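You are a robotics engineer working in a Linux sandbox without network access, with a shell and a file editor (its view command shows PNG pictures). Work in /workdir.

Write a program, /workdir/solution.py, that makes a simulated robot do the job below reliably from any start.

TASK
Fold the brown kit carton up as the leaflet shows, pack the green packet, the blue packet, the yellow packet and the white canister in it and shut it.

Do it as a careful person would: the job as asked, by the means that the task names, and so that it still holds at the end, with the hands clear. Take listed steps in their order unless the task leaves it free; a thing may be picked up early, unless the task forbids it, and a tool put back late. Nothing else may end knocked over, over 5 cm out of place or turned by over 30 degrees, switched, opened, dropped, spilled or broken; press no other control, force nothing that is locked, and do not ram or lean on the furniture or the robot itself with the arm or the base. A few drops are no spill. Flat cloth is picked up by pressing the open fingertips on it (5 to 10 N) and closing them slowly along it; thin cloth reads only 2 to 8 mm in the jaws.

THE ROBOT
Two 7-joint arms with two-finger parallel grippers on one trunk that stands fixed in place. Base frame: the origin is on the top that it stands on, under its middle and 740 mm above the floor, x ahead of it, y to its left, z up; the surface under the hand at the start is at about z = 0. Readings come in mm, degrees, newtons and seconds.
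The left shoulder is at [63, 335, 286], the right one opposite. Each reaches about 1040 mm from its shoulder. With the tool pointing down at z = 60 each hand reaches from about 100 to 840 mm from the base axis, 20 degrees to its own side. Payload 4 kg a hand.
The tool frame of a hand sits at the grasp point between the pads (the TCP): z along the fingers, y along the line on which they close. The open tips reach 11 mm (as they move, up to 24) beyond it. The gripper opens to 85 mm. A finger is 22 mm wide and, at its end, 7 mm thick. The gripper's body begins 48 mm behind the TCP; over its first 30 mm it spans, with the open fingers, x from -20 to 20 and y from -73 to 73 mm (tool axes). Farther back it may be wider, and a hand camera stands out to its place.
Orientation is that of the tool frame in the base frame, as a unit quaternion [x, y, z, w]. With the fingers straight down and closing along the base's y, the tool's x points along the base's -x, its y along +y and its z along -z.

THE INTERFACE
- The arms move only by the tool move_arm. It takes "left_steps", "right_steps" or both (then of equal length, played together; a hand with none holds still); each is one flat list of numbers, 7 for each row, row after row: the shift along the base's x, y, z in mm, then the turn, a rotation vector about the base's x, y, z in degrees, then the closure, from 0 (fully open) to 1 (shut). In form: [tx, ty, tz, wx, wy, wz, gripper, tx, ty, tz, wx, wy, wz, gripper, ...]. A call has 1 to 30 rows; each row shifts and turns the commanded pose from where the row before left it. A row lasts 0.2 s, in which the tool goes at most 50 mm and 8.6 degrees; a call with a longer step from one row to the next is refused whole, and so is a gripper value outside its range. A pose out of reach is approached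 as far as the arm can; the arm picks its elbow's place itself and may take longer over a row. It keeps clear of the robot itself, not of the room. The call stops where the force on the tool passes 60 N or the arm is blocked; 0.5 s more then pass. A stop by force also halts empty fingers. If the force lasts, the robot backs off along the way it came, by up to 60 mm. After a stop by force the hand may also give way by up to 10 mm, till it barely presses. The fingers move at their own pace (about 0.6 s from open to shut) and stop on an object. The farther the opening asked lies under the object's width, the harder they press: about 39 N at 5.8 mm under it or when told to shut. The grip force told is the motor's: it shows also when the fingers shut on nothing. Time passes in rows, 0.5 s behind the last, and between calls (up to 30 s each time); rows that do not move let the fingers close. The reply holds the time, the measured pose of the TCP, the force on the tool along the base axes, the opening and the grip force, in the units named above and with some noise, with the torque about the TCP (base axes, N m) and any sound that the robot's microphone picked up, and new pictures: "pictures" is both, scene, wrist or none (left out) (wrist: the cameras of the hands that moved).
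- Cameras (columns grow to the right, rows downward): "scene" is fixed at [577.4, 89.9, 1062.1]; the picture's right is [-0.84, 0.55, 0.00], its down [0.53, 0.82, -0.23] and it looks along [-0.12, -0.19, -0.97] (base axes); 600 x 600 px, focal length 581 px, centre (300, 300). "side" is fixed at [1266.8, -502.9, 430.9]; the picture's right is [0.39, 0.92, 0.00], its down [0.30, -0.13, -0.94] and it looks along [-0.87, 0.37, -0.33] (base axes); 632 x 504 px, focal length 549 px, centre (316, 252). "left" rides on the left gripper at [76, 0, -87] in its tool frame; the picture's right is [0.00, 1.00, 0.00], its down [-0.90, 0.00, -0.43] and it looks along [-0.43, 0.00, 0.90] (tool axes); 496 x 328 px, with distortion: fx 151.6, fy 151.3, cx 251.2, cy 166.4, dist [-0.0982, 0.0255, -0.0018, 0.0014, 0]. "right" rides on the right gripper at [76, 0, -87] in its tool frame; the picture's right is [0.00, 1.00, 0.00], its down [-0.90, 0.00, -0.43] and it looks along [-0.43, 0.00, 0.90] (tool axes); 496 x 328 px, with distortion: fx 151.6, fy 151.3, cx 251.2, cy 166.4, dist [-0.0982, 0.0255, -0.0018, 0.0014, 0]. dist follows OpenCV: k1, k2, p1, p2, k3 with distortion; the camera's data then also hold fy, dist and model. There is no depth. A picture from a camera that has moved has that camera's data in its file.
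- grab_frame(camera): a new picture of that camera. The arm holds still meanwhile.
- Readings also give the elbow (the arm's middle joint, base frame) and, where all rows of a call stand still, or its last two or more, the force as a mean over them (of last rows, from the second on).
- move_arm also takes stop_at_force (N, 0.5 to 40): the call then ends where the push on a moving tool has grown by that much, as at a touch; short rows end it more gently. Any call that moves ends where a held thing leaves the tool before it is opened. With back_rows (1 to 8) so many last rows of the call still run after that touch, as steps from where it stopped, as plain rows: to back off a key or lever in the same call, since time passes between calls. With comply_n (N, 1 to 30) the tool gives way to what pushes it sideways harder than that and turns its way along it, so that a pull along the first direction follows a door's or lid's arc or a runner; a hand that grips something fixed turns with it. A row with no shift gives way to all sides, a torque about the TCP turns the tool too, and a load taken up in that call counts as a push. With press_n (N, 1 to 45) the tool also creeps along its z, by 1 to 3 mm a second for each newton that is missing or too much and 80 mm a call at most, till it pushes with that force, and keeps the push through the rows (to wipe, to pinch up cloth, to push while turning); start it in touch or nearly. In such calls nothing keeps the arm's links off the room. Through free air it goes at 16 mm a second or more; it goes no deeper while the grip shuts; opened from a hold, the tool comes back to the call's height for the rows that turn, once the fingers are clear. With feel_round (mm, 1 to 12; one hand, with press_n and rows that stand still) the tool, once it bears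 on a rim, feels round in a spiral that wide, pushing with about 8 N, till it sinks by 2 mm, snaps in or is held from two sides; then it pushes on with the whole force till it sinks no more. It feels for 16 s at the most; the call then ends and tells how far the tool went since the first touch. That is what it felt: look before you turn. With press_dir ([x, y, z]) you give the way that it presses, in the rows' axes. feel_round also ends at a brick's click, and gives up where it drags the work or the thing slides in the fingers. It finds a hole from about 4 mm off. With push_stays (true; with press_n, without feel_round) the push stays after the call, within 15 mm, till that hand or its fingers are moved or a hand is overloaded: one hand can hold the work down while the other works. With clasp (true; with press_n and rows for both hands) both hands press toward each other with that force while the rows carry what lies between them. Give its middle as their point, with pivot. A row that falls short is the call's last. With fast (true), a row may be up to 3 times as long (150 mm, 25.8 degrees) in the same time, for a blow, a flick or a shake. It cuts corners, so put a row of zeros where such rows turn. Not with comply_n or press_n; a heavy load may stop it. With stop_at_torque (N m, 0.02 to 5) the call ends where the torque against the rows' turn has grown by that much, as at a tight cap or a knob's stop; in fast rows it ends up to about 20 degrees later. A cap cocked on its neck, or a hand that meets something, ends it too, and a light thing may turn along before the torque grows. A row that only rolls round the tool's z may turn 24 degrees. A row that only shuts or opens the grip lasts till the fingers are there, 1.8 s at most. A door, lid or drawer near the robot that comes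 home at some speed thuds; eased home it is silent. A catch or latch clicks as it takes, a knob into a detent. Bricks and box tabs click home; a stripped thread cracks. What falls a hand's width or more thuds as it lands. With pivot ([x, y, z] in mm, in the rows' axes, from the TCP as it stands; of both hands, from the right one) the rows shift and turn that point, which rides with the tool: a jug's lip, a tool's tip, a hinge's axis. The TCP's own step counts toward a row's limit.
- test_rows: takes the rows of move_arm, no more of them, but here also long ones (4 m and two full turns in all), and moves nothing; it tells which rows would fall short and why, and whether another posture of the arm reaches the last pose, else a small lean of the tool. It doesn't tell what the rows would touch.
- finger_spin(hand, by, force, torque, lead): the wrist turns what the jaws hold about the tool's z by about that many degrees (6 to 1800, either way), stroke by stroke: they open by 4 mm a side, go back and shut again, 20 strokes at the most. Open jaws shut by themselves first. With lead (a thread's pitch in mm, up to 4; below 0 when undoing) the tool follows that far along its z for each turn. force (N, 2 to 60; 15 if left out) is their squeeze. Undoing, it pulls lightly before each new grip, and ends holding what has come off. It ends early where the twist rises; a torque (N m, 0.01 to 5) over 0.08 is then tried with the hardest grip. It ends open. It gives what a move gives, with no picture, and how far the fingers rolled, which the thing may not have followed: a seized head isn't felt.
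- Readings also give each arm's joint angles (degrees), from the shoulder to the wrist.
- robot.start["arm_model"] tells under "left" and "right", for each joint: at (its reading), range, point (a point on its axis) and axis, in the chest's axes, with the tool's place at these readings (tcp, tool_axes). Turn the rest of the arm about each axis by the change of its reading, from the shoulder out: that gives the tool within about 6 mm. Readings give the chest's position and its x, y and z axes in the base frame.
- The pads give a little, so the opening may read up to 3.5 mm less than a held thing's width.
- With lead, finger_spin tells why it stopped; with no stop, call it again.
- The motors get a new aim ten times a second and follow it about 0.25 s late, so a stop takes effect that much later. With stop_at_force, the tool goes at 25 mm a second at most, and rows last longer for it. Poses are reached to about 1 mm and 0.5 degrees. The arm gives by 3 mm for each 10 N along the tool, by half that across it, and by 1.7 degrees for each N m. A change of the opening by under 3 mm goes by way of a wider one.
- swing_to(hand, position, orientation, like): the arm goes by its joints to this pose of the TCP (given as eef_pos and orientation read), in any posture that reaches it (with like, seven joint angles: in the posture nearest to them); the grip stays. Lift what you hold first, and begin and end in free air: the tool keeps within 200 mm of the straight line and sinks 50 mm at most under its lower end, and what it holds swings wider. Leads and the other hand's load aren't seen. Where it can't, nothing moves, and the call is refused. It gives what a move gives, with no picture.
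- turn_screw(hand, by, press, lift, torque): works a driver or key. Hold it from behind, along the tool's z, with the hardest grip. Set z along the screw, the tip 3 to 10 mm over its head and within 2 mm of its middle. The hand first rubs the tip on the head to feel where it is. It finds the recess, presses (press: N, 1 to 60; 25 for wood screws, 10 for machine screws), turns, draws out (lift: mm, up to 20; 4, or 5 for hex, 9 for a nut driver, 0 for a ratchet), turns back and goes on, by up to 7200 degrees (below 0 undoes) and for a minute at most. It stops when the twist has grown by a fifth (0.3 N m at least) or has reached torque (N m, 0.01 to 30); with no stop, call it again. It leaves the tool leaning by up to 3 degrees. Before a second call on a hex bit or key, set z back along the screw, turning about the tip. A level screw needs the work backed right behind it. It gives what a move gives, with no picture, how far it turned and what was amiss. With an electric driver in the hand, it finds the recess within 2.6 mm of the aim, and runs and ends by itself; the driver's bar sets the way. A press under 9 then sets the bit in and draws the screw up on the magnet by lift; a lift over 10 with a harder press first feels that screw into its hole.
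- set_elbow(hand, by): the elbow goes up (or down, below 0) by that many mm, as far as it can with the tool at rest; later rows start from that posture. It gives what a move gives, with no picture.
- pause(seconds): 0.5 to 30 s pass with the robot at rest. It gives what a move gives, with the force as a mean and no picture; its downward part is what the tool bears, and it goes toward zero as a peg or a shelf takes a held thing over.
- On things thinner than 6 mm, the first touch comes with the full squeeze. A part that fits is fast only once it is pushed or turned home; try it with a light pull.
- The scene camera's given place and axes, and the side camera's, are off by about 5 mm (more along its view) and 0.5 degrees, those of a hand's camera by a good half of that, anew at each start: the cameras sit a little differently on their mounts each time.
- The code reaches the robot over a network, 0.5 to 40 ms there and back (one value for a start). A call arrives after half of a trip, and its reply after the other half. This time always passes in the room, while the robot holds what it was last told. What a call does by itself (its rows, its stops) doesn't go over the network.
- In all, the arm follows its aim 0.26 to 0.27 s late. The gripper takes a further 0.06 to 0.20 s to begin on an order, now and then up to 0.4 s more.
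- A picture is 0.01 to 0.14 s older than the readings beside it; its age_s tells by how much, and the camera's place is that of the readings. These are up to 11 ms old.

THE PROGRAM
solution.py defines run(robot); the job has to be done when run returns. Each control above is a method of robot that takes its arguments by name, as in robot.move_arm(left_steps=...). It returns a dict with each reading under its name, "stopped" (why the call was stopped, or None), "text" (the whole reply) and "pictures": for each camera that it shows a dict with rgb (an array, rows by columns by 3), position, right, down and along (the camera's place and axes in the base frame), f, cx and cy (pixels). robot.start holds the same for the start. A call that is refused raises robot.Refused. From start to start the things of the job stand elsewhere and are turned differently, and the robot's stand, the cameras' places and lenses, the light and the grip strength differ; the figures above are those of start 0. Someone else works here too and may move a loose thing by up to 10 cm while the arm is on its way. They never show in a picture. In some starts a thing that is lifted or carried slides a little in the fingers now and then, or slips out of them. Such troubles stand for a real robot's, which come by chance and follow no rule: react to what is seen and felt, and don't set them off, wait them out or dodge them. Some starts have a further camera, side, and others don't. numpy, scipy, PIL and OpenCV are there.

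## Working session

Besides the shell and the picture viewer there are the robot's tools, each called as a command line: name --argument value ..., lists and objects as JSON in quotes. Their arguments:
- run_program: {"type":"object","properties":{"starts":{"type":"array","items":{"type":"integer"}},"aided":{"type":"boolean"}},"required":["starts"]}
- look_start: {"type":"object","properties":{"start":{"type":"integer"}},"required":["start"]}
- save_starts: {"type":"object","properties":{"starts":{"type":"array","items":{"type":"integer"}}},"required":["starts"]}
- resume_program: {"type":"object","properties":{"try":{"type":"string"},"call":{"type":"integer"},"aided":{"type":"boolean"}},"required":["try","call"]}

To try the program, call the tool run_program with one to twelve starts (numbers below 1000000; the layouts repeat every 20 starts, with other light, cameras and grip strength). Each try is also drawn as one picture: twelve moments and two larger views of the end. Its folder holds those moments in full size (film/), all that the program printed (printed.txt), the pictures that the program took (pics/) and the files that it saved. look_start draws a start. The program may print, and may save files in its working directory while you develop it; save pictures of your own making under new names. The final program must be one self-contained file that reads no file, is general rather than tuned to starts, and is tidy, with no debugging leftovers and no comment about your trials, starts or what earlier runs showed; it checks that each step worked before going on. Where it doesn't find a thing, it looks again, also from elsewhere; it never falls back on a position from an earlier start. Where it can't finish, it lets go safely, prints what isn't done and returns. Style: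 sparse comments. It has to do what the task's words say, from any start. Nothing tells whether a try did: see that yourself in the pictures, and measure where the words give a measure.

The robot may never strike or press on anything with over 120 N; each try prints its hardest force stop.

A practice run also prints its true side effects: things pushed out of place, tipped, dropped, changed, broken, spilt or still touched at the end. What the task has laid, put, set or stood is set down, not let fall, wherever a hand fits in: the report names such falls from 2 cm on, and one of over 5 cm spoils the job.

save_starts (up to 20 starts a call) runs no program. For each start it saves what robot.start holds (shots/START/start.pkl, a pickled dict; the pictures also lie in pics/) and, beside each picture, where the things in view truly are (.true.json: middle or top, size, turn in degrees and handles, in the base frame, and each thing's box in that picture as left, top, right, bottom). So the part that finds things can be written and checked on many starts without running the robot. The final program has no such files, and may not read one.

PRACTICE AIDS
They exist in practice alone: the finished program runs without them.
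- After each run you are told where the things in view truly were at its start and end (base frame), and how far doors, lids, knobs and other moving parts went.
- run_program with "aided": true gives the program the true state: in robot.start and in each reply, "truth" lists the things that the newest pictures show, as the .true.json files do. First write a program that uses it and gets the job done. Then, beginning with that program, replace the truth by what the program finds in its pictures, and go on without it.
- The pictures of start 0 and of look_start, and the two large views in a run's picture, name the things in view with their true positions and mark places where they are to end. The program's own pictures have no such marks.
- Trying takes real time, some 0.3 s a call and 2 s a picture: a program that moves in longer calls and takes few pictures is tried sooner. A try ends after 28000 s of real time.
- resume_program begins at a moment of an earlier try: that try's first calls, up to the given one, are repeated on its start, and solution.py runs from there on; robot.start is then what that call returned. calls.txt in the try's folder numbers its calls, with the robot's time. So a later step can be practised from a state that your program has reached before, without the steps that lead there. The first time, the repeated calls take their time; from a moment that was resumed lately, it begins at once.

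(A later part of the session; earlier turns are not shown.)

View /workdir/tmp/m.png

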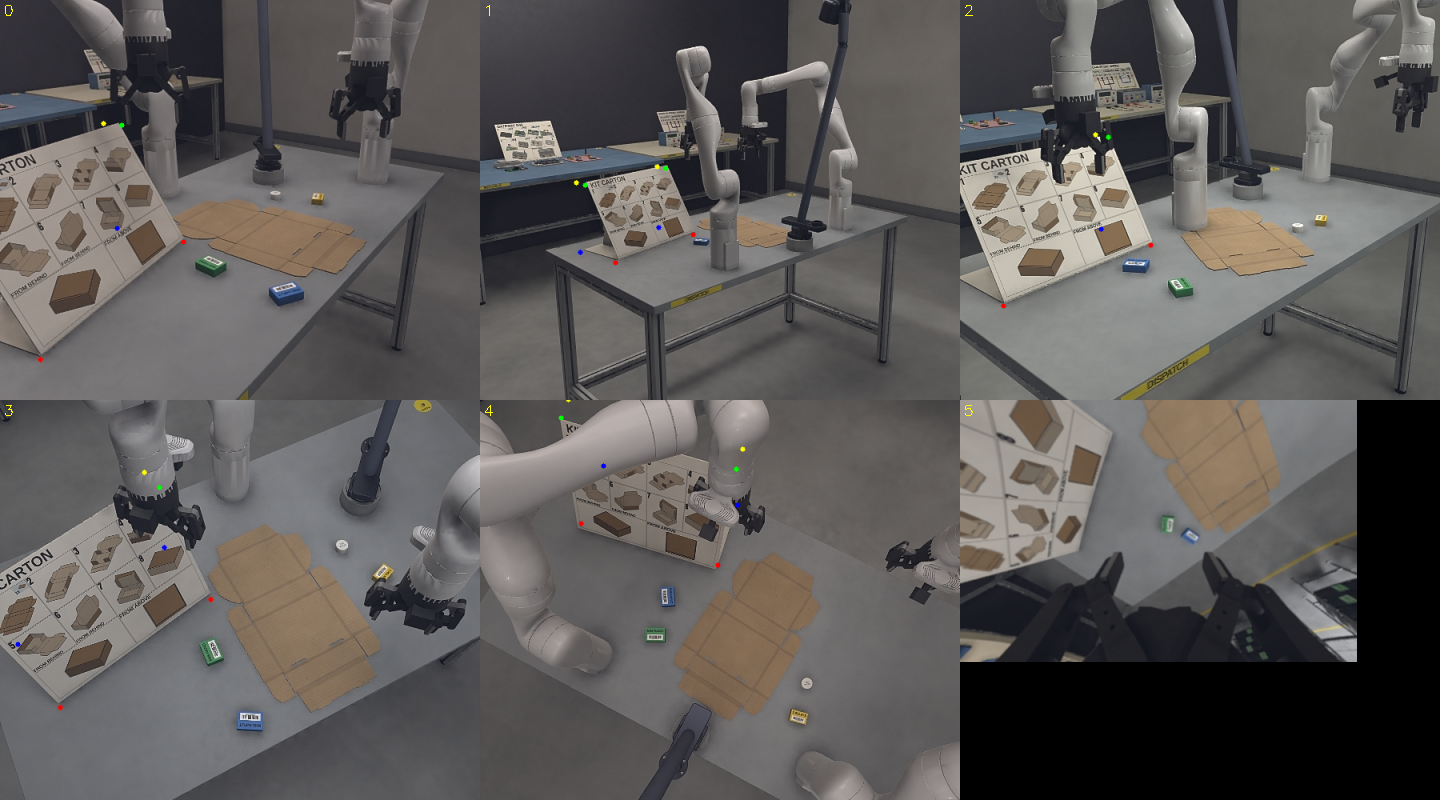

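```bash
cd /workdir; ls; ls dev; wc -l dev/*.py; cat dev/lib0.py
```

```text
dev
pics
runs
shots
solution.py
start0
tmp
build.py
e1.py
e10.py
e11.py
e12.py
e13.py
e14.py
e2.py
e3.py
e4.py
e5.py
e6.py
e7.py
e8.py
e9.py
kin.py
lib0.py
prim.py
viz.py
    8 dev/build.py
   26 dev/e1.py
   20 dev/e10.py
   16 dev/e11.py
   32 dev/e12.py
   26 dev/e13.py
   15 dev/e14.py
   24 dev/e2.py
   18 dev/e3.py
    4 dev/e4.py
   28 dev/e5.py
    5 dev/e6.py
    9 dev/e7.py
   15 dev/e8.py
   24 dev/e9.py
   84 dev/kin.py
  103 dev/lib0.py
  122 dev/prim.py
   26 dev/viz.py
  605 total
import numpy as np, cv2, pickle, re
from scipy.spatial.transform import Rotation as Rot
np.set_printoptions(precision=1,suppress=True,linewidth=200)
def A(*v): return np.array(v[0] if len(v)==1 else v,float)
def unit(v):
    v=np.asarray(v,float); return v/np.linalg.norm(v)
def frame(z,x):
    z=unit(z); x=np.asarray(x,float); x=unit(x-z*(x@z)); return np.column_stack([x,np.cross(z,x),z])
def rot(ax,deg): return Rot.from_rotvec(unit(ax)*np.radians(deg)).as_matrix()
def sd(a): return np.sin(np.radians(a))
def cd(a): return np.cos(np.radians(a))
X,Y,Z=np.eye(3)
def reach(g):
    y=37-42.7*g; return 11+np.sqrt(57.5**2-y*y)-44
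class Bot:
    def __init__(s,robot):
        s.r=robot; s.last=robot.start; s.g={h:(0. if s.last[h+'_grip_width']>80 else 1.) for h in('left','right')}
        s.C=np.eye(3); s.o=np.zeros(3); s.cmd={h:s.pose(h) for h in s.g}; s.T={}; s.seen={}; s.lift={}; s.stops=0
        s.upd(robot.start); s.hist=[]; st=robot.start
        if RESUME:
            st=RESUME['start']; k=min(RESUME['hist'],key=lambda k:abs(k['t']-robot.start['time_s']))
            s.cmd,s.g,s.C,s.o=k['cmd'],k['g'],k['C'],k['o']; print('resumed',k['t'],robot.start['time_s'])
            s.hist=[x for x in RESUME['hist'] if x['t']<=k['t']]
        s.st={k:st[k] for k in('arm_model','chest position')}; s.arm={h:Arm(st,h) for h in s.g}
    def note(s):
        s.hist.append(dict(t=s.last['time_s'],cmd=dict(s.cmd),g=dict(s.g),C=s.C,o=s.o)); pickle.dump(dict(start=s.st,hist=s.hist),open('state.pkl','wb'))
    def pause(s,t): s.last=s.r.pause(seconds=t); s.note()
    def swing(s,h,path):
        sc,m,q=s.arm[h].best(path); p,R,g=path[0]
        s.last=s.r.swing_to(hand=h,position=[float(x) for x in p],orientation=[float(x) for x in Rot.from_matrix(R).as_quat()],like=[float(x) for x in np.degrees(q)])
        s.cmd[h]=(p,R); s.note(); print(f"{s.last['time_s']:.1f} swing",h,'margin %.0f'%m,np.degrees(q).round(),s.last['stopped'] or '')
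    def prep(s,h,variants,z=150):
        p,R=s.cmd[h]
        if p[2]<z: s.run(**{h:[(A(p[0],p[1],z+24),R,s.g[h])]})
        q0=np.radians(s.last[h+'_joint angles']); found=[]
        for i,path in enumerate(variants):
            p,R,g=path[0]; path=[(A(p[0],p[1],max(p[2],z+24)),R,g)]+path
            for q in s.arm[h].postures(*path[0][:2]):
                qs=s.arm[h].follow(q,path)
                if qs:
                    m=min(s.arm[h].margin(x) for x in qs)
                    found.append((min(m,28)-.12*abs(np.degrees(q[2]))-np.degrees(np.abs(q-q0).max())/60,m,q,i,path[0]))
        sc,m,q,i,(p,R,g)=max(found,key=lambda f:f[0])
        s.last=s.r.swing_to(hand=h,position=[float(x) for x in p],orientation=[float(x) for x in Rot.from_matrix(R).as_quat()],like=[float(x) for x in np.degrees(q)])
        s.cmd[h]=(p,R); s.note()
        if m<20 or s.last['stopped']: print(f"{s.last['time_s']:.1f} swing",h,i,'margin %.0f'%m,np.degrees(q).round(),s.last['stopped'] or '')
        return i
    def upd(s,r):
        s.T={t['name'].replace('brown kit carton','').strip():t for t in r.get('truth',[])}
    def setframe(s):
        t=s.T['']; s.o=A(t['centre'])*[1,1,0]; s.C=rot(Z,t['yaw']-90)
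    def refit(s):
        for cam in('side','scene','left','right'):
            s.upd(s.r.grab_frame(camera=cam))
            if '' in s.T: return s.setframe()
    def pose(s,h):
        return A(s.last[h+'_eef_pos']), Rot.from_quat(s.last[h+'_orientation']).as_matrix()
    def sync(s,h): s.cmd[h]=s.pose(h)
    def tip(s,h):
        p,R=s.pose(h); return s.C.T@(p+R[:,2]*24-s.o)
    def F(s,h): return s.C.T@A(s.last[h+'_force'])
    def W(s,p,R,g=1,off=None):
        R=s.C@R; off=A(0,0,24) if off is None else A(off)
        return (s.o+s.C@A(p)-R@off,R,g)
    def run(s,left=None,right=None,step=45,hold=1,**k):
        ws={h:w for h,w in(('left',left),('right',right)) if w}
        N=max(len(w) for w in ws.values()); aims={h:[] for h in ws}; cur={h:s.cmd[h] for h in ws}
        for i in range(N):
            seg={}; n=1
            for h,w in ws.items():
                p,R,g=w[min(i,len(w)-1)]; p0,R0=cur[h]
                d=p-p0; v=Rot.from_matrix(R@R0.T).as_rotvec()
                n=max(n,int(np.ceil(np.linalg.norm(d)/step)),int(np.ceil(np.degrees(np.linalg.norm(v))/8.0)))
                seg[h]=(p0,R0,d,v,g); cur[h]=(p,R)
            for h,(p0,R0,d,v,g) in seg.items(): aims[h]+=[(p0+d*j/n,Rot.from_rotvec(v*j/n).as_matrix()@R0,g) for j in range(1,n+1)]
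        for h in ws: aims[h]+=[aims[h][-1]]*hold
        n=len(aims[h])
        for i in range(0,n,30):
            rows={h:[] for h in ws}; before=dict(s.cmd)
            for h in ws:
                for p,R,g in aims[h][i:i+30]:
                    p0,R0=s.cmd[h]; rows[h]+=[*(p-p0),*np.degrees(Rot.from_matrix(R@R0.T).as_rotvec()),g]; s.cmd[h]=(p,R); s.g[h]=g
            s.last=s.r.move_arm(**{h+'_steps':[float(x) for x in rows[h]] for h in ws},**k)
            extra=[l for l in s.last['text'].split('\n') if l and not l.startswith(('time_s','left_','right_','chest','left joints','right joints','truth','stopped in','stops so'))]
            if extra: print('  !',str(extra)[:200])
            if s.last['stopped'] or any('out of reach' in l for l in extra):
                print('  STOP',str(s.last['stopped'])[:60])
                for h in s.g: s.sync(h)
                if 'held thing' in str(s.last['stopped']):
                    j=max(0,i+int(re.search(r'row (\d+)',s.last['stopped']).group(1))-3)
                    return s.run(**{h:aims[h][j:] if h in ws else [(*before[h],s.g[h])] for h in s.g},step=step,**k)
                s.stops+=1; break
        s.note(); return s.last
    def log(s,m='',hs='lr'):
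        print(f"{s.last['time_s']:.0f} {m}",*[f"{h[0]}:{s.tip(h)} F{s.F(h).round()}"+(f" w{s.last[h+'_grip_width']}" if s.last[h+'_grip_width']>.5 else '') for h in s.g if h[0] in hs])
    def look(s,m='',cams=('side',)):
        T={}
        for cam in cams:
            r=s.r.grab_frame(camera=cam); s.upd(r); T.update(s.T)
        s.T=T
        ab=lambda n:''.join(w[0] for w in n.split()) if ' ' in n else n
        c=T.get('')
        print(f"LOOK {m}",*(((s.C.T@(A(c['centre'])-s.o)).round(),c['yaw'],c['tilt']) if c else ()),' '.join(f"{ab(n)}={t['now']:.0f}" for n,t in sorted(T.items()) if 'now' in t and abs(t['now']-s.seen.get(n,0))>1.5)); s.seen.update({n:t['now'] for n,t in T.items() if 'now' in t and abs(t['now']-s.seen.get(n,0))>1.5})
```

```bash
cd /workdir; cat dev/prim.py; cat dev/build.py
```

```text
G=1; T=3.1; HZ=1.6
def lean(u,a,x=None):
    u=unit(u); return frame(-Z*cd(a)-u*sd(a),u if x is None else x)
def gfor(gap): return 1-gap/85.
def hold_path(b,p,u,a=20,depth=17,f=1):
    R=lean(u,a,u*f); p=A(p[0],p[1],0); return [b.W(p+Z*z,R,G,[11*f,0,24]) for z in(100,100,14,8,*np.linspace(T,T-depth,7))]
def hold(b,h,p,u,a=20,fs=(1,)):
    V=[hold_path(b,p,u,a,f=f) for f in fs]
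    P=V[b.prep(h,[v[:3:2] for v in V])]; b.run(**{h:P},hold=2); b.lift[h]=P[2::-1]
def unhold(b,h): b.run(**{h:b.lift[h]})
def edge(b,hinge,u,f=1):
    return lambda d,z,lam=0:b.W(A(hinge[0],hinge[1],0)+u*d+Z*z,lean(u,lam,u*f),G,[-11*f,0,24])
def load(b,h,E,u,r,force):
    d=r-force/1.6+2
    b.run(**{h:[E(r+10,12),E(r+10,3),E(r+9,-1),E(r+6,-1),E(r,-1),E(d,-1)]},hold=2)
    for _ in range(4):
        f=b.F(h)@u
        if abs(f-force)<1.8: break
        d-=np.clip((force-f)/1.6,-6,6); b.run(**{h:[E(d,-1)]},hold=2)
    return r-d
def crack(b,h,E,u,r,rise,force,shrink=0):
    b.run(**{h:[E(r+10,70)]})
    for _ in range(3):
        pre=load(b,h,E,u,r,force)
        b.run(**{h:[E(np.sqrt(r*r-z*z)-pre-shrink*(z/rise)**2,z) for z in np.linspace(0,rise,7)[1:]]},hold=2); b.log('up %.1f'%pre,h[0]); f=b.F(h)@u
        b.run(**{h:[E(r+8,rise)]})
        if f>3: break
    return pre-force/1.6
def ramp_path(E,r,a1,pre=8,lam=20,r1=None):
    p=[E(r+10,12),E(r+10,3),E(r+6,-.5),E(r,-.5),E(r-pre,-.5),E(r-pre,-.5)]
    for a in np.arange(0,a1+.1,3 if r>80 else 5)[1:]:
        z=r*sd(a); l=min(lam,.8*np.degrees(np.arcsin(min(1,z/22))))
        rr=r-pre-(0 if r1 is None else max(0,(a-25)/(a1-25))*(r-pre-r1))
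        p.append(E(rr*cd(a),rr*sd(a)-.5,l))
    return p
def fold(b,h,hinge,u,r,a1,dwell=0,lam=20):
    b.refit(); rr=r-14 if r>45 else r-10
    def path(E): return ramp_path(E,r,60,6,lam,rr)+[E(rr*cd(a)+1.5*sd(a),HZ+rr*sd(a)-1.5*cd(a),lam*np.clip((160-a)/60,0,1)) for a in np.linspace(70,a1,9)]
    V=[edge(b,hinge,u,f) for f in(1,)]
    E=V[b.prep(h,[path(E)[::4] for E in V])]
    crack(b,h,E,u,r,r*.46,15); b.refit()
    b.run(**{h:path(E)},hold=2); b.log('fold',h[0]); b.look()
    if dwell: b.pause(dwell)
    b.run(**{h:[E(-5,35),E(10,60),E(15,90)]},step=15); assert not b.stops
def ear_path(b,sx,sy,f,gap=48,end=23,z0=11):
    R=frame(-Z,X*f); g=gfor(gap)
    def c(a,z=z0):
        e=A(cd(a)*sx,-sd(a)*sy,0); m=A(-sd(a)*sx,-cd(a)*sy,0)
        corner=A(sx*68.3,sy*92.5,z)+(44 if a>0 else 38)*e-1.5*m
        return b.W(corner+sx*11*X+sy*(gap/2+7*np.clip((100-a)/20,0,1))*Y,R,g)
    k=lambda gp,z=z0:b.W(A(sx*41,sy*(93-gp/2),z),R,gfor(gp))
    return [c(-40,80)]*2+[c(-40)]*2+[c(a) for a in np.linspace(-20,130,16)]+[k(38)]*2+[k(end)]*3,[k(38)]*3+[k(38,80)]
def ears(b,h,sy):
    for sx in(1,-1):
        b.refit(); V=[ear_path(b,sx,sy,f) for f in(1,-1)]
        P,Q=V[b.prep(h,[v[0][::4] for v in V],100)]; b.run(**{h:P}); b.pause(3); b.log('ear',h[0]); b.look(); b.run(**{h:Q}); assert not b.stops
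def sides_ears(b):
    hold(b,'right',(0,-45),-Y)
    fold(b,'left',(0,91.5),Y,49.2,149,10)
    hold(b,'left',(0,45),Y); unhold(b,'right')
    fold(b,'right',(0,-91.5),-Y,49.2,149,10); b.look('',('side','scene'))
    ears(b,'right',-1)
    hold(b,'right',(0,-45),-Y); unhold(b,'left')
    ears(b,'left',1)
    unhold(b,'right')
    b.look('',('side','scene'))
def front(b,h='left',o='right'):
    b.refit(); E=edge(b,(71.5,0),X); r=103.5
    Q=ramp_path(E,r,60,r1=85,lam=25)
    Q2=[E(85*cd(a),HZ+85*sd(a),25) for a in np.arange(65,96,5)]
    Q3=[E(-3-35*sd(be)+1.5*cd(be),50.8+35*cd(be)+1.5*sd(be),25*min(1,(130-be)/60)) for be in np.arange(15,91,15)]
    b.prep(h,[Q[::4]+Q3[::2]]); hold(b,o,(-25,0),-X,25)
    crack(b,h,E,X,r,50,11,shrink=3); b.refit()
    b.run(**{h:Q+Q2}); b.log('95','l'); b.look()
    b.run(**{h:Q3[:3]}); b.log('be45','l'); b.look()
    b.run(**{h:Q3[3:]}); b.log('be90','l'); b.look()
    for z in(40,30):
        b.run(**{h:[E(-44,z,0)]},step=4); b.log('dn','l'); b.look()
    b.pause(5)
    b.run(**{h:[E(-38,55),E(0,90),E(30,120)]},step=15); b.look('rel',('side','scene'))
def lock(b,h='left'):
    b.refit()
    def K(gap,lam,zA,xA,f):
        R=lean(X,lam,Y*f); t=A(cd(lam),0,-sd(lam))
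        return b.W(A(xA,0,zA)+t*gap/2,R,gfor(gap))
    f=(1,-1)[b.prep(h,[[K(55,20,90,75,f),K(55,20,55,38,f),K(20,0,20,60,f)] for f in(1,-1)])]
    b.run(**{h:[K(55,20,90,80,f)]*2}); b.run(**{h:[K(55,20,70,72,f),K(55,20,56,38,f)]},step=8); b.log('K','l'); b.look()
    for gap,lam,z in((55,20,50),(40,20,48),(40,20,40),(34,14,30),(28,8,24),(22,3,19),(16,0,17)):
        b.run(**{h:[K(gap,lam,z,max(37,73.5-gap*cd(lam)),f)]},step=4,hold=2); b.log((gap,lam,z),'l'); b.look()
    p,R,g=K(10,0,17,63.3,f)
    b.run(**{h:[(p,R,1)]},hold=4); b.log('shut'); b.look()
    b.run(**{h:[(p,R,.6)]},hold=3); b.run(**{h:[(p+Z*110,R,.6)]}); b.look('rel',('side','left','scene'))
ITEMS={'green packet':(38,(-30,29)),'blue packet':(38,(-30,-29)),'yellow packet':(30,(25,29)),'white canister':(30,(25,-29))}
def find(b,name):
    for cam in('side','scene','left','right'):
        for t in b.r.grab_frame(camera=cam)['truth']:
            if t['name']==name: return t
def pack(b,name,h=None):
    w,(x,y)=ITEMS[name]; b.refit(); t=find(b,name); p=A(t['centre'])*[1,1,0]
    h=h or ('left' if p[1]>-60 else 'right')
    def V(f1,f2):
        R=frame(-Z,rot(Z,t['yaw'])@X*f1); R2=frame(-Z,X*f2)
        return [(p+Z*(z+23),R,gfor(w+22)) for z in(120,120,30,3)],[b.W(A(x,y,z),R2,1,[0,0,23]) for z in(120,120,20,10,6)]
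    Vs=[V(f1,f2) for f1 in(1,-1) for f2 in(1,-1)]
    Vs=[v for v in Vs if np.trace(v[0][0][1].T@v[1][0][1])>-.5]
    P,Q=Vs[b.prep(h,[[v[0][0],v[0][-1],v[1][0],v[1][-1]] for v in Vs])]
    b.run(**{h:P}); b.run(**{h:[(*P[-1][:2],1)]},hold=4); wd=b.last[h+'_grip_width']
    b.run(**{h:[(*P[0][:2],1)]*2+Q},hold=2); b.log('set %.1f'%wd,h[0])
    b.run(**{h:[(*Q[-1][:2],gfor(w+9))]},hold=2); b.run(**{h:[(*Q[0][:2],gfor(w+9))]})
def park(b,h):
    s=1 if h=='left' else -1
    b.prep(h,[[(A(330,s*420,380),frame(-Z,rot(Z,a)@X),1)] for a in(0,s*90,-s*90)],200)
def carry(b,h,o,yaw):
    b.refit(); o0,C0=b.o,b.C; y0=np.degrees(np.arctan2(C0[1,0],C0[0,0])); d=(yaw-y0+180)%360-180
    def V(f):
        R=frame(-Z,Y*f); out=[b.W(A(68,0,z),R,gfor(40)) for z in(100,100,50,26)]
        for t in np.linspace(0,1,12):
            b.o=o0+(A(*o,0)-o0)*t; b.C=rot(Z,y0+d*t); out.append(b.W(A(68,0,26.5),R,1))
        b.o,b.C=o0,C0; return out
    Vs=[V(1),V(-1)]; P=Vs[b.prep(h,[v[::3] for v in Vs])]
    b.run(**{h:P[:4]}); b.run(**{h:P[4:5]},hold=4); b.run(**{h:P[5:]},hold=2); p,R,g=P[-1]
    b.run(**{h:[(p,R,.6)]},hold=3); b.run(**{h:[(p+Z*100,R,.6)]}); b.refit(); b.look('carried')
import sys,base64
src=''.join(open('dev/'+f+'.py').read()+'\n' for f in('lib0','kin','prim',sys.argv[1]))
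import glob
res="RESUME=None\n"
if len(sys.argv)>2:
    d=glob.glob(f'runs/{int(sys.argv[2]):03d}_*')[0]
    res="import base64\nRESUME=pickle.loads(base64.b64decode(%r))\n"%base64.b64encode(open(d+'/state.pkl','rb').read())
open('solution.py','w').write(src+res)
```

```bash
cd /workdir; cat dev/kin.py; cat dev/e13.py; cat dev/e10.py; cat dev/e14.py
```

```text
def axis_rot(a, t):
    x, y, z = a
    c, s = np.cos(t), np.sin(t)
    k = 1 - c
    return np.array([[c + x * x * k, x * y * k - z * s, x * z * k + y * s],
                     [x * y * k + z * s, c + y * y * k, y * z * k - x * s],
                     [x * z * k - y * s, y * z * k + x * s, c + z * z * k]])


def rotvec(R):
    v = np.array([R[2, 1] - R[1, 2], R[0, 2] - R[2, 0], R[1, 0] - R[0, 1]]) / 2
    s, c = np.linalg.norm(v), (np.trace(R) - 1) / 2
    if s < 1e-6:
        return v if c > 0 else Rot.from_matrix(R).as_rotvec()
    return v / s * np.arctan2(s, c)


class Arm:
    def __init__(self, start, hand):
        m = start['arm_model'][hand]
        chest = A(start['chest position'])
        self.at = np.radians(m['at'])
        self.lo, self.hi = np.radians(m['range']).T
        self.points = A(m['point']) + chest
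        self.axes = A([unit(a) for a in m['axis']])
        self.tcp = A(m['tcp']) + chest
        self.tool = Rot.from_matrix(A(m['tool_axes']).T).as_matrix()
        self.side = 1 if hand == 'left' else -1

    def fk(self, q):
        R, t = np.eye(3), np.zeros(3)
        pts, axes = np.empty((7, 3)), np.empty((7, 3))
        for i in range(7):
            pts[i], axes[i] = R @ self.points[i] + t, R @ self.axes[i]
            R = R @ axis_rot(self.axes[i], q[i] - self.at[i])
            t = pts[i] - R @ self.points[i]
        return R @ self.tcp + t, R @ self.tool, pts, axes

    def ik(self, p, R, q, fix=None):
        q = q.copy()
        for _ in range(40):
            pp, RR, pts, axes = self.fk(q)
            e = np.r_[(p - pp) / 300, rotvec(R @ RR.T)]
            err = np.linalg.norm(e)
            if err < 1e-3:
                return q
            J = np.vstack([np.cross(axes, pp - pts).T / 300, axes.T])
            if fix is not None:
                J[:, fix] = 0
            dq = J.T @ np.linalg.solve(J @ J.T + 1e-3 * np.eye(6), e)
            q += dq * min(1, 0.5 / np.abs(dq).max())
        return None

    def postures(self, p, R, swivels=(0, -25, 25, -50, 50, -75, 75)):
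        w = p - 310 * R[:, 2] - self.points[1]
        az = np.arctan2(w[1], w[0])
        for sw in np.radians(swivels):
            q = A(-self.side * az + sw * 0.6, 0.5, sw, 1.6, 0, 1.1, 0)
            Rq = self.fk(q)[1]
            q[6] = self.side * np.arctan2(Rq[:, 1] @ R[:, 0], Rq[:, 0] @ R[:, 0])
            q = self.ik(p, R, q, fix=2)
            if q is not None:
                yield (q + np.pi) % (2 * np.pi) - np.pi

    def margin(self, q):
        return np.degrees(np.minimum(q - self.lo, self.hi - q).min())

    def follow(self, q, path):
        out = []
        for p, R, *_ in path:
            q = self.ik(p, R, q)
            if q is None:
                return None
            out.append(q)
        return out

    def best(self, path):
        found = []
        for q in self.postures(*path[0][:2]):
            qs = self.follow(q, path)
            if qs:
                m = min(self.margin(x) for x in qs)
                found.append((min(m, 25) - 0.1 * abs(np.degrees(q[2])), m, q))
        return max(found, key=lambda f: f[0]) if found else None
def lift_back(b):
    V=[[b.W(A(68,0,z),frame(-Z,Y*f),gfor(36)) for z in(100,100,50,32)] for f in(1,-1)]
    P=V[b.prep('left',V)]; b.run(left=P); b.run(left=[(*P[-1][:2],1)],hold=4); b.refit()
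    H=A(-71.5,0,HZ)
    def K(t,g,up=0,y=88.5):
        Rt=rot(Y,t); return b.W(H+Rt@(A(-198,y,12+up)-H),Rt@lean(-X,25),g)
    b.prep('right',[[K(0,.6,80),K(0,.6),K(45,1)]])
    b.run(right=[K(0,.35,80,100)]*2+[K(0,.35,0,100)]*2+[K(0,.7)]); b.run(right=[K(0,1)],hold=4)
    b.run(right=[K(t,1) for t in range(5,46,5)],hold=2); b.look()
    b.run(right=[K(45,.35,0,100)],hold=3); b.run(right=[K(45,.35,50,100)]); b.look('rel'); assert b.seen['back wall']>5
    p,R=b.cmd['left']; b.run(left=[(p,R,.6)],hold=3); b.run(left=[(p+Z*80,R,.6)]); b.refit()

def shut(b):
    def E(d,z,lam=0): return b.W(A(-71.5-d,20,z),lean(-X,lam),G,[-11,0,24])
    def over(f,r=112,lam=25): return E(-(r*sd(f)-1.5*cd(f)),50.7+r*cd(f)+1.5*sd(f),lam*np.clip((90-f)/50,0.6,1))
    V=[[b.W(A(68,-55,z),lean(-Y,25,rot(Z,a)@X),1,[-11,0,24]) for z in(120,120,62,57,54,51,49,47)] for a in(0,-15,15)]
    P=V[b.prep('left',[v[::7] for v in V])]; b.run(left=P,hold=2)
    b.run(right=[E(215,170,25)]*2+[E(215,12,25)]*2+[E(172*cd(a),HZ+172*sd(a),25) for a in np.arange(4,91,5)]); b.look()
    for fs in((10,20,30),(40,),(50,),(60,),(70,),(80,),(85,90,92)):
        b.run(right=[over(f) for f in fs],step=12,hold=2); b.log(fs[-1],'r'); b.look()
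        assert abs(b.F('right')[2])<20
    b.pause(10); b.run(right=[E(-112,130,15)],step=15); b.look('up'); b.run(left=P[:1]); b.pause(20); b.look('end',('side','scene','right'))
def run(robot):
    b=Bot(robot); b.refit()
    lift_back(b); shut(b)
WING=112
def run(robot):
    b=Bot(robot); b.refit(); y=-10
    def E(d,z,lam=0): return b.W(A(-71.5-d,y,z),lean(-X,lam),G,[-11,0,24])
    def over(f,r=112,lam=25): return E(-(r*sd(f)-1.5*cd(f)),50.7+r*cd(f)+1.5*sd(f),lam)
    V=[[b.W(A(67,-82,z),lean(-Y,28,rot(Z,a)@X),1,[-11,7*0,24])  for z in(120,120,65,60,57,54,52,50,48)] for a in(0,-15,15)]
    P=V[b.prep('left',[v[::8] for v in V])]; b.run(left=P,hold=2); b.log('held','l')
    b.run(right=[E(240,170,25)]*2+[E(240,30,25)]*2+[E(r*cd(a),HZ+r*sd(a),25) for a in np.arange(10,91,5) for r in[np.interp(a,[10,50],[190,168])]]); b.log('90'); b.look()
    b.run(right=[over(f,np.interp(f,[10,50],[112,85])) for f in(10,20,30,40,50,55,60,65)],step=12,hold=2); b.log(65); b.look()
    def Tk(psi,gam,lam=8,rho=26,out=0):
        root=A(-71.5+133.4*cd(psi),y,50.7+133.4*sd(psi)); a=psi-gam
        return b.W(root+rho*A(cd(a),0,sd(a))+(1.5+out)*A(-sd(a),0,cd(a)),lean(X,lam),G,[-11,0,24])
    p,R,g=P[-1]
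    b.run(left=[P[2],(P[2][0]+b.C@A(40,0,0),R,g),(P[2][0]+b.C@A(40,0,70),R,g),Tk(25,50,0,out=25),Tk(25,50,0,out=25),Tk(25,50,0),Tk(24,60,0)],hold=2); b.log('over'); b.look()
    b.run(right=[over(50,85),E(5,110,25),E(14,60,20),E(12,25,5),E(4,25,5),E(2,25,5)],step=20,hold=2); b.log('back'); b.look()
    for k in(((23,70),(22,80),(21,90)),((21,100),(21,110)),((17,107),(13,103))):
        b.run(left=[Tk(*a) for a in k],hold=2); b.log(k[-1]); b.look()
    b.run(left=[Tk(13,103,out=15),Tk(13,103,rho=-25,out=15)],step=15); b.look('free')
    L=lambda z:b.W(A(45,y,z),lean(X,0),G)
    b.run(left=[L(106),L(85)]); b.run(left=[L(z) for z in(75,68,62,57,54,52,50.5)],hold=3); b.log('down'); b.look()
    b.run(left=[L(120)],right=[E(15,25,5),E(15,120,5)]); b.look('up'); b.pause(20); b.look('end',('side','scene'))
def run(robot):
    b=Bot(robot); b.refit(); y=-45
    def E(d,z,lam=0,y=-10): return b.W(A(-71.5-d,y,z),lean(-X,lam),G,[-11,0,24])
    def over(f,r=112,lam=25,y=-10): return E(-(r*sd(f)-1.5*cd(f)),50.7+r*cd(f)+1.5*sd(f),lam,y)
    b.run(right=[over(65,75,25,15)])
    def K(xB,z,gap,f):
        g=gfor(gap); return b.W(A(xB-gap/2,y,z+4),rot(X,22)@frame(-Z,Y*f),g,[0,0,reach(g)])
    p,R=b.cmd['left']; b.run(left=[(p+Z*17,R,1),(p+Z*17+b.C@A(30,0,0),R,1),(p+Z*110+b.C@A(30,0,0),R,1)])
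    f=(1,-1)[b.prep('left',[[K(76,125,80,f),K(60,55,60,f)] for f in(-1,)])-1]
    b.run(left=[K(76,125,70,f)]*3+[K(76,105,70,f),K(75,92,70,f)],hold=2); b.log('over'); b.look()
    b.run(right=[over(50,75,25,15),E(5,100,25),E(14,60,20,y),E(12,38,5,y),E(4,38,5,y),E(1,38,5,y)],step=20,hold=2); b.log('back'); b.look()
    for k in(((69,85),(62,79)),((55,75),(50,73)),((49,70),(50,67)),((52,64),),((57,62),(64,60)),((70,57),(72,54)),((72,52),)):
        b.run(left=[K(*a,70,f) for a in k],hold=2); b.log(k[-1]); b.look(); assert b.F('left')[2]<20
    b.pause(10)
    b.run(left=[K(72,120,70,f)],step=15); b.look('up'); b.run(right=[E(15,35,5,y),E(15,120,5,y)]); b.look('free'); b.pause(20); b.look('end',('side','scene'))
```

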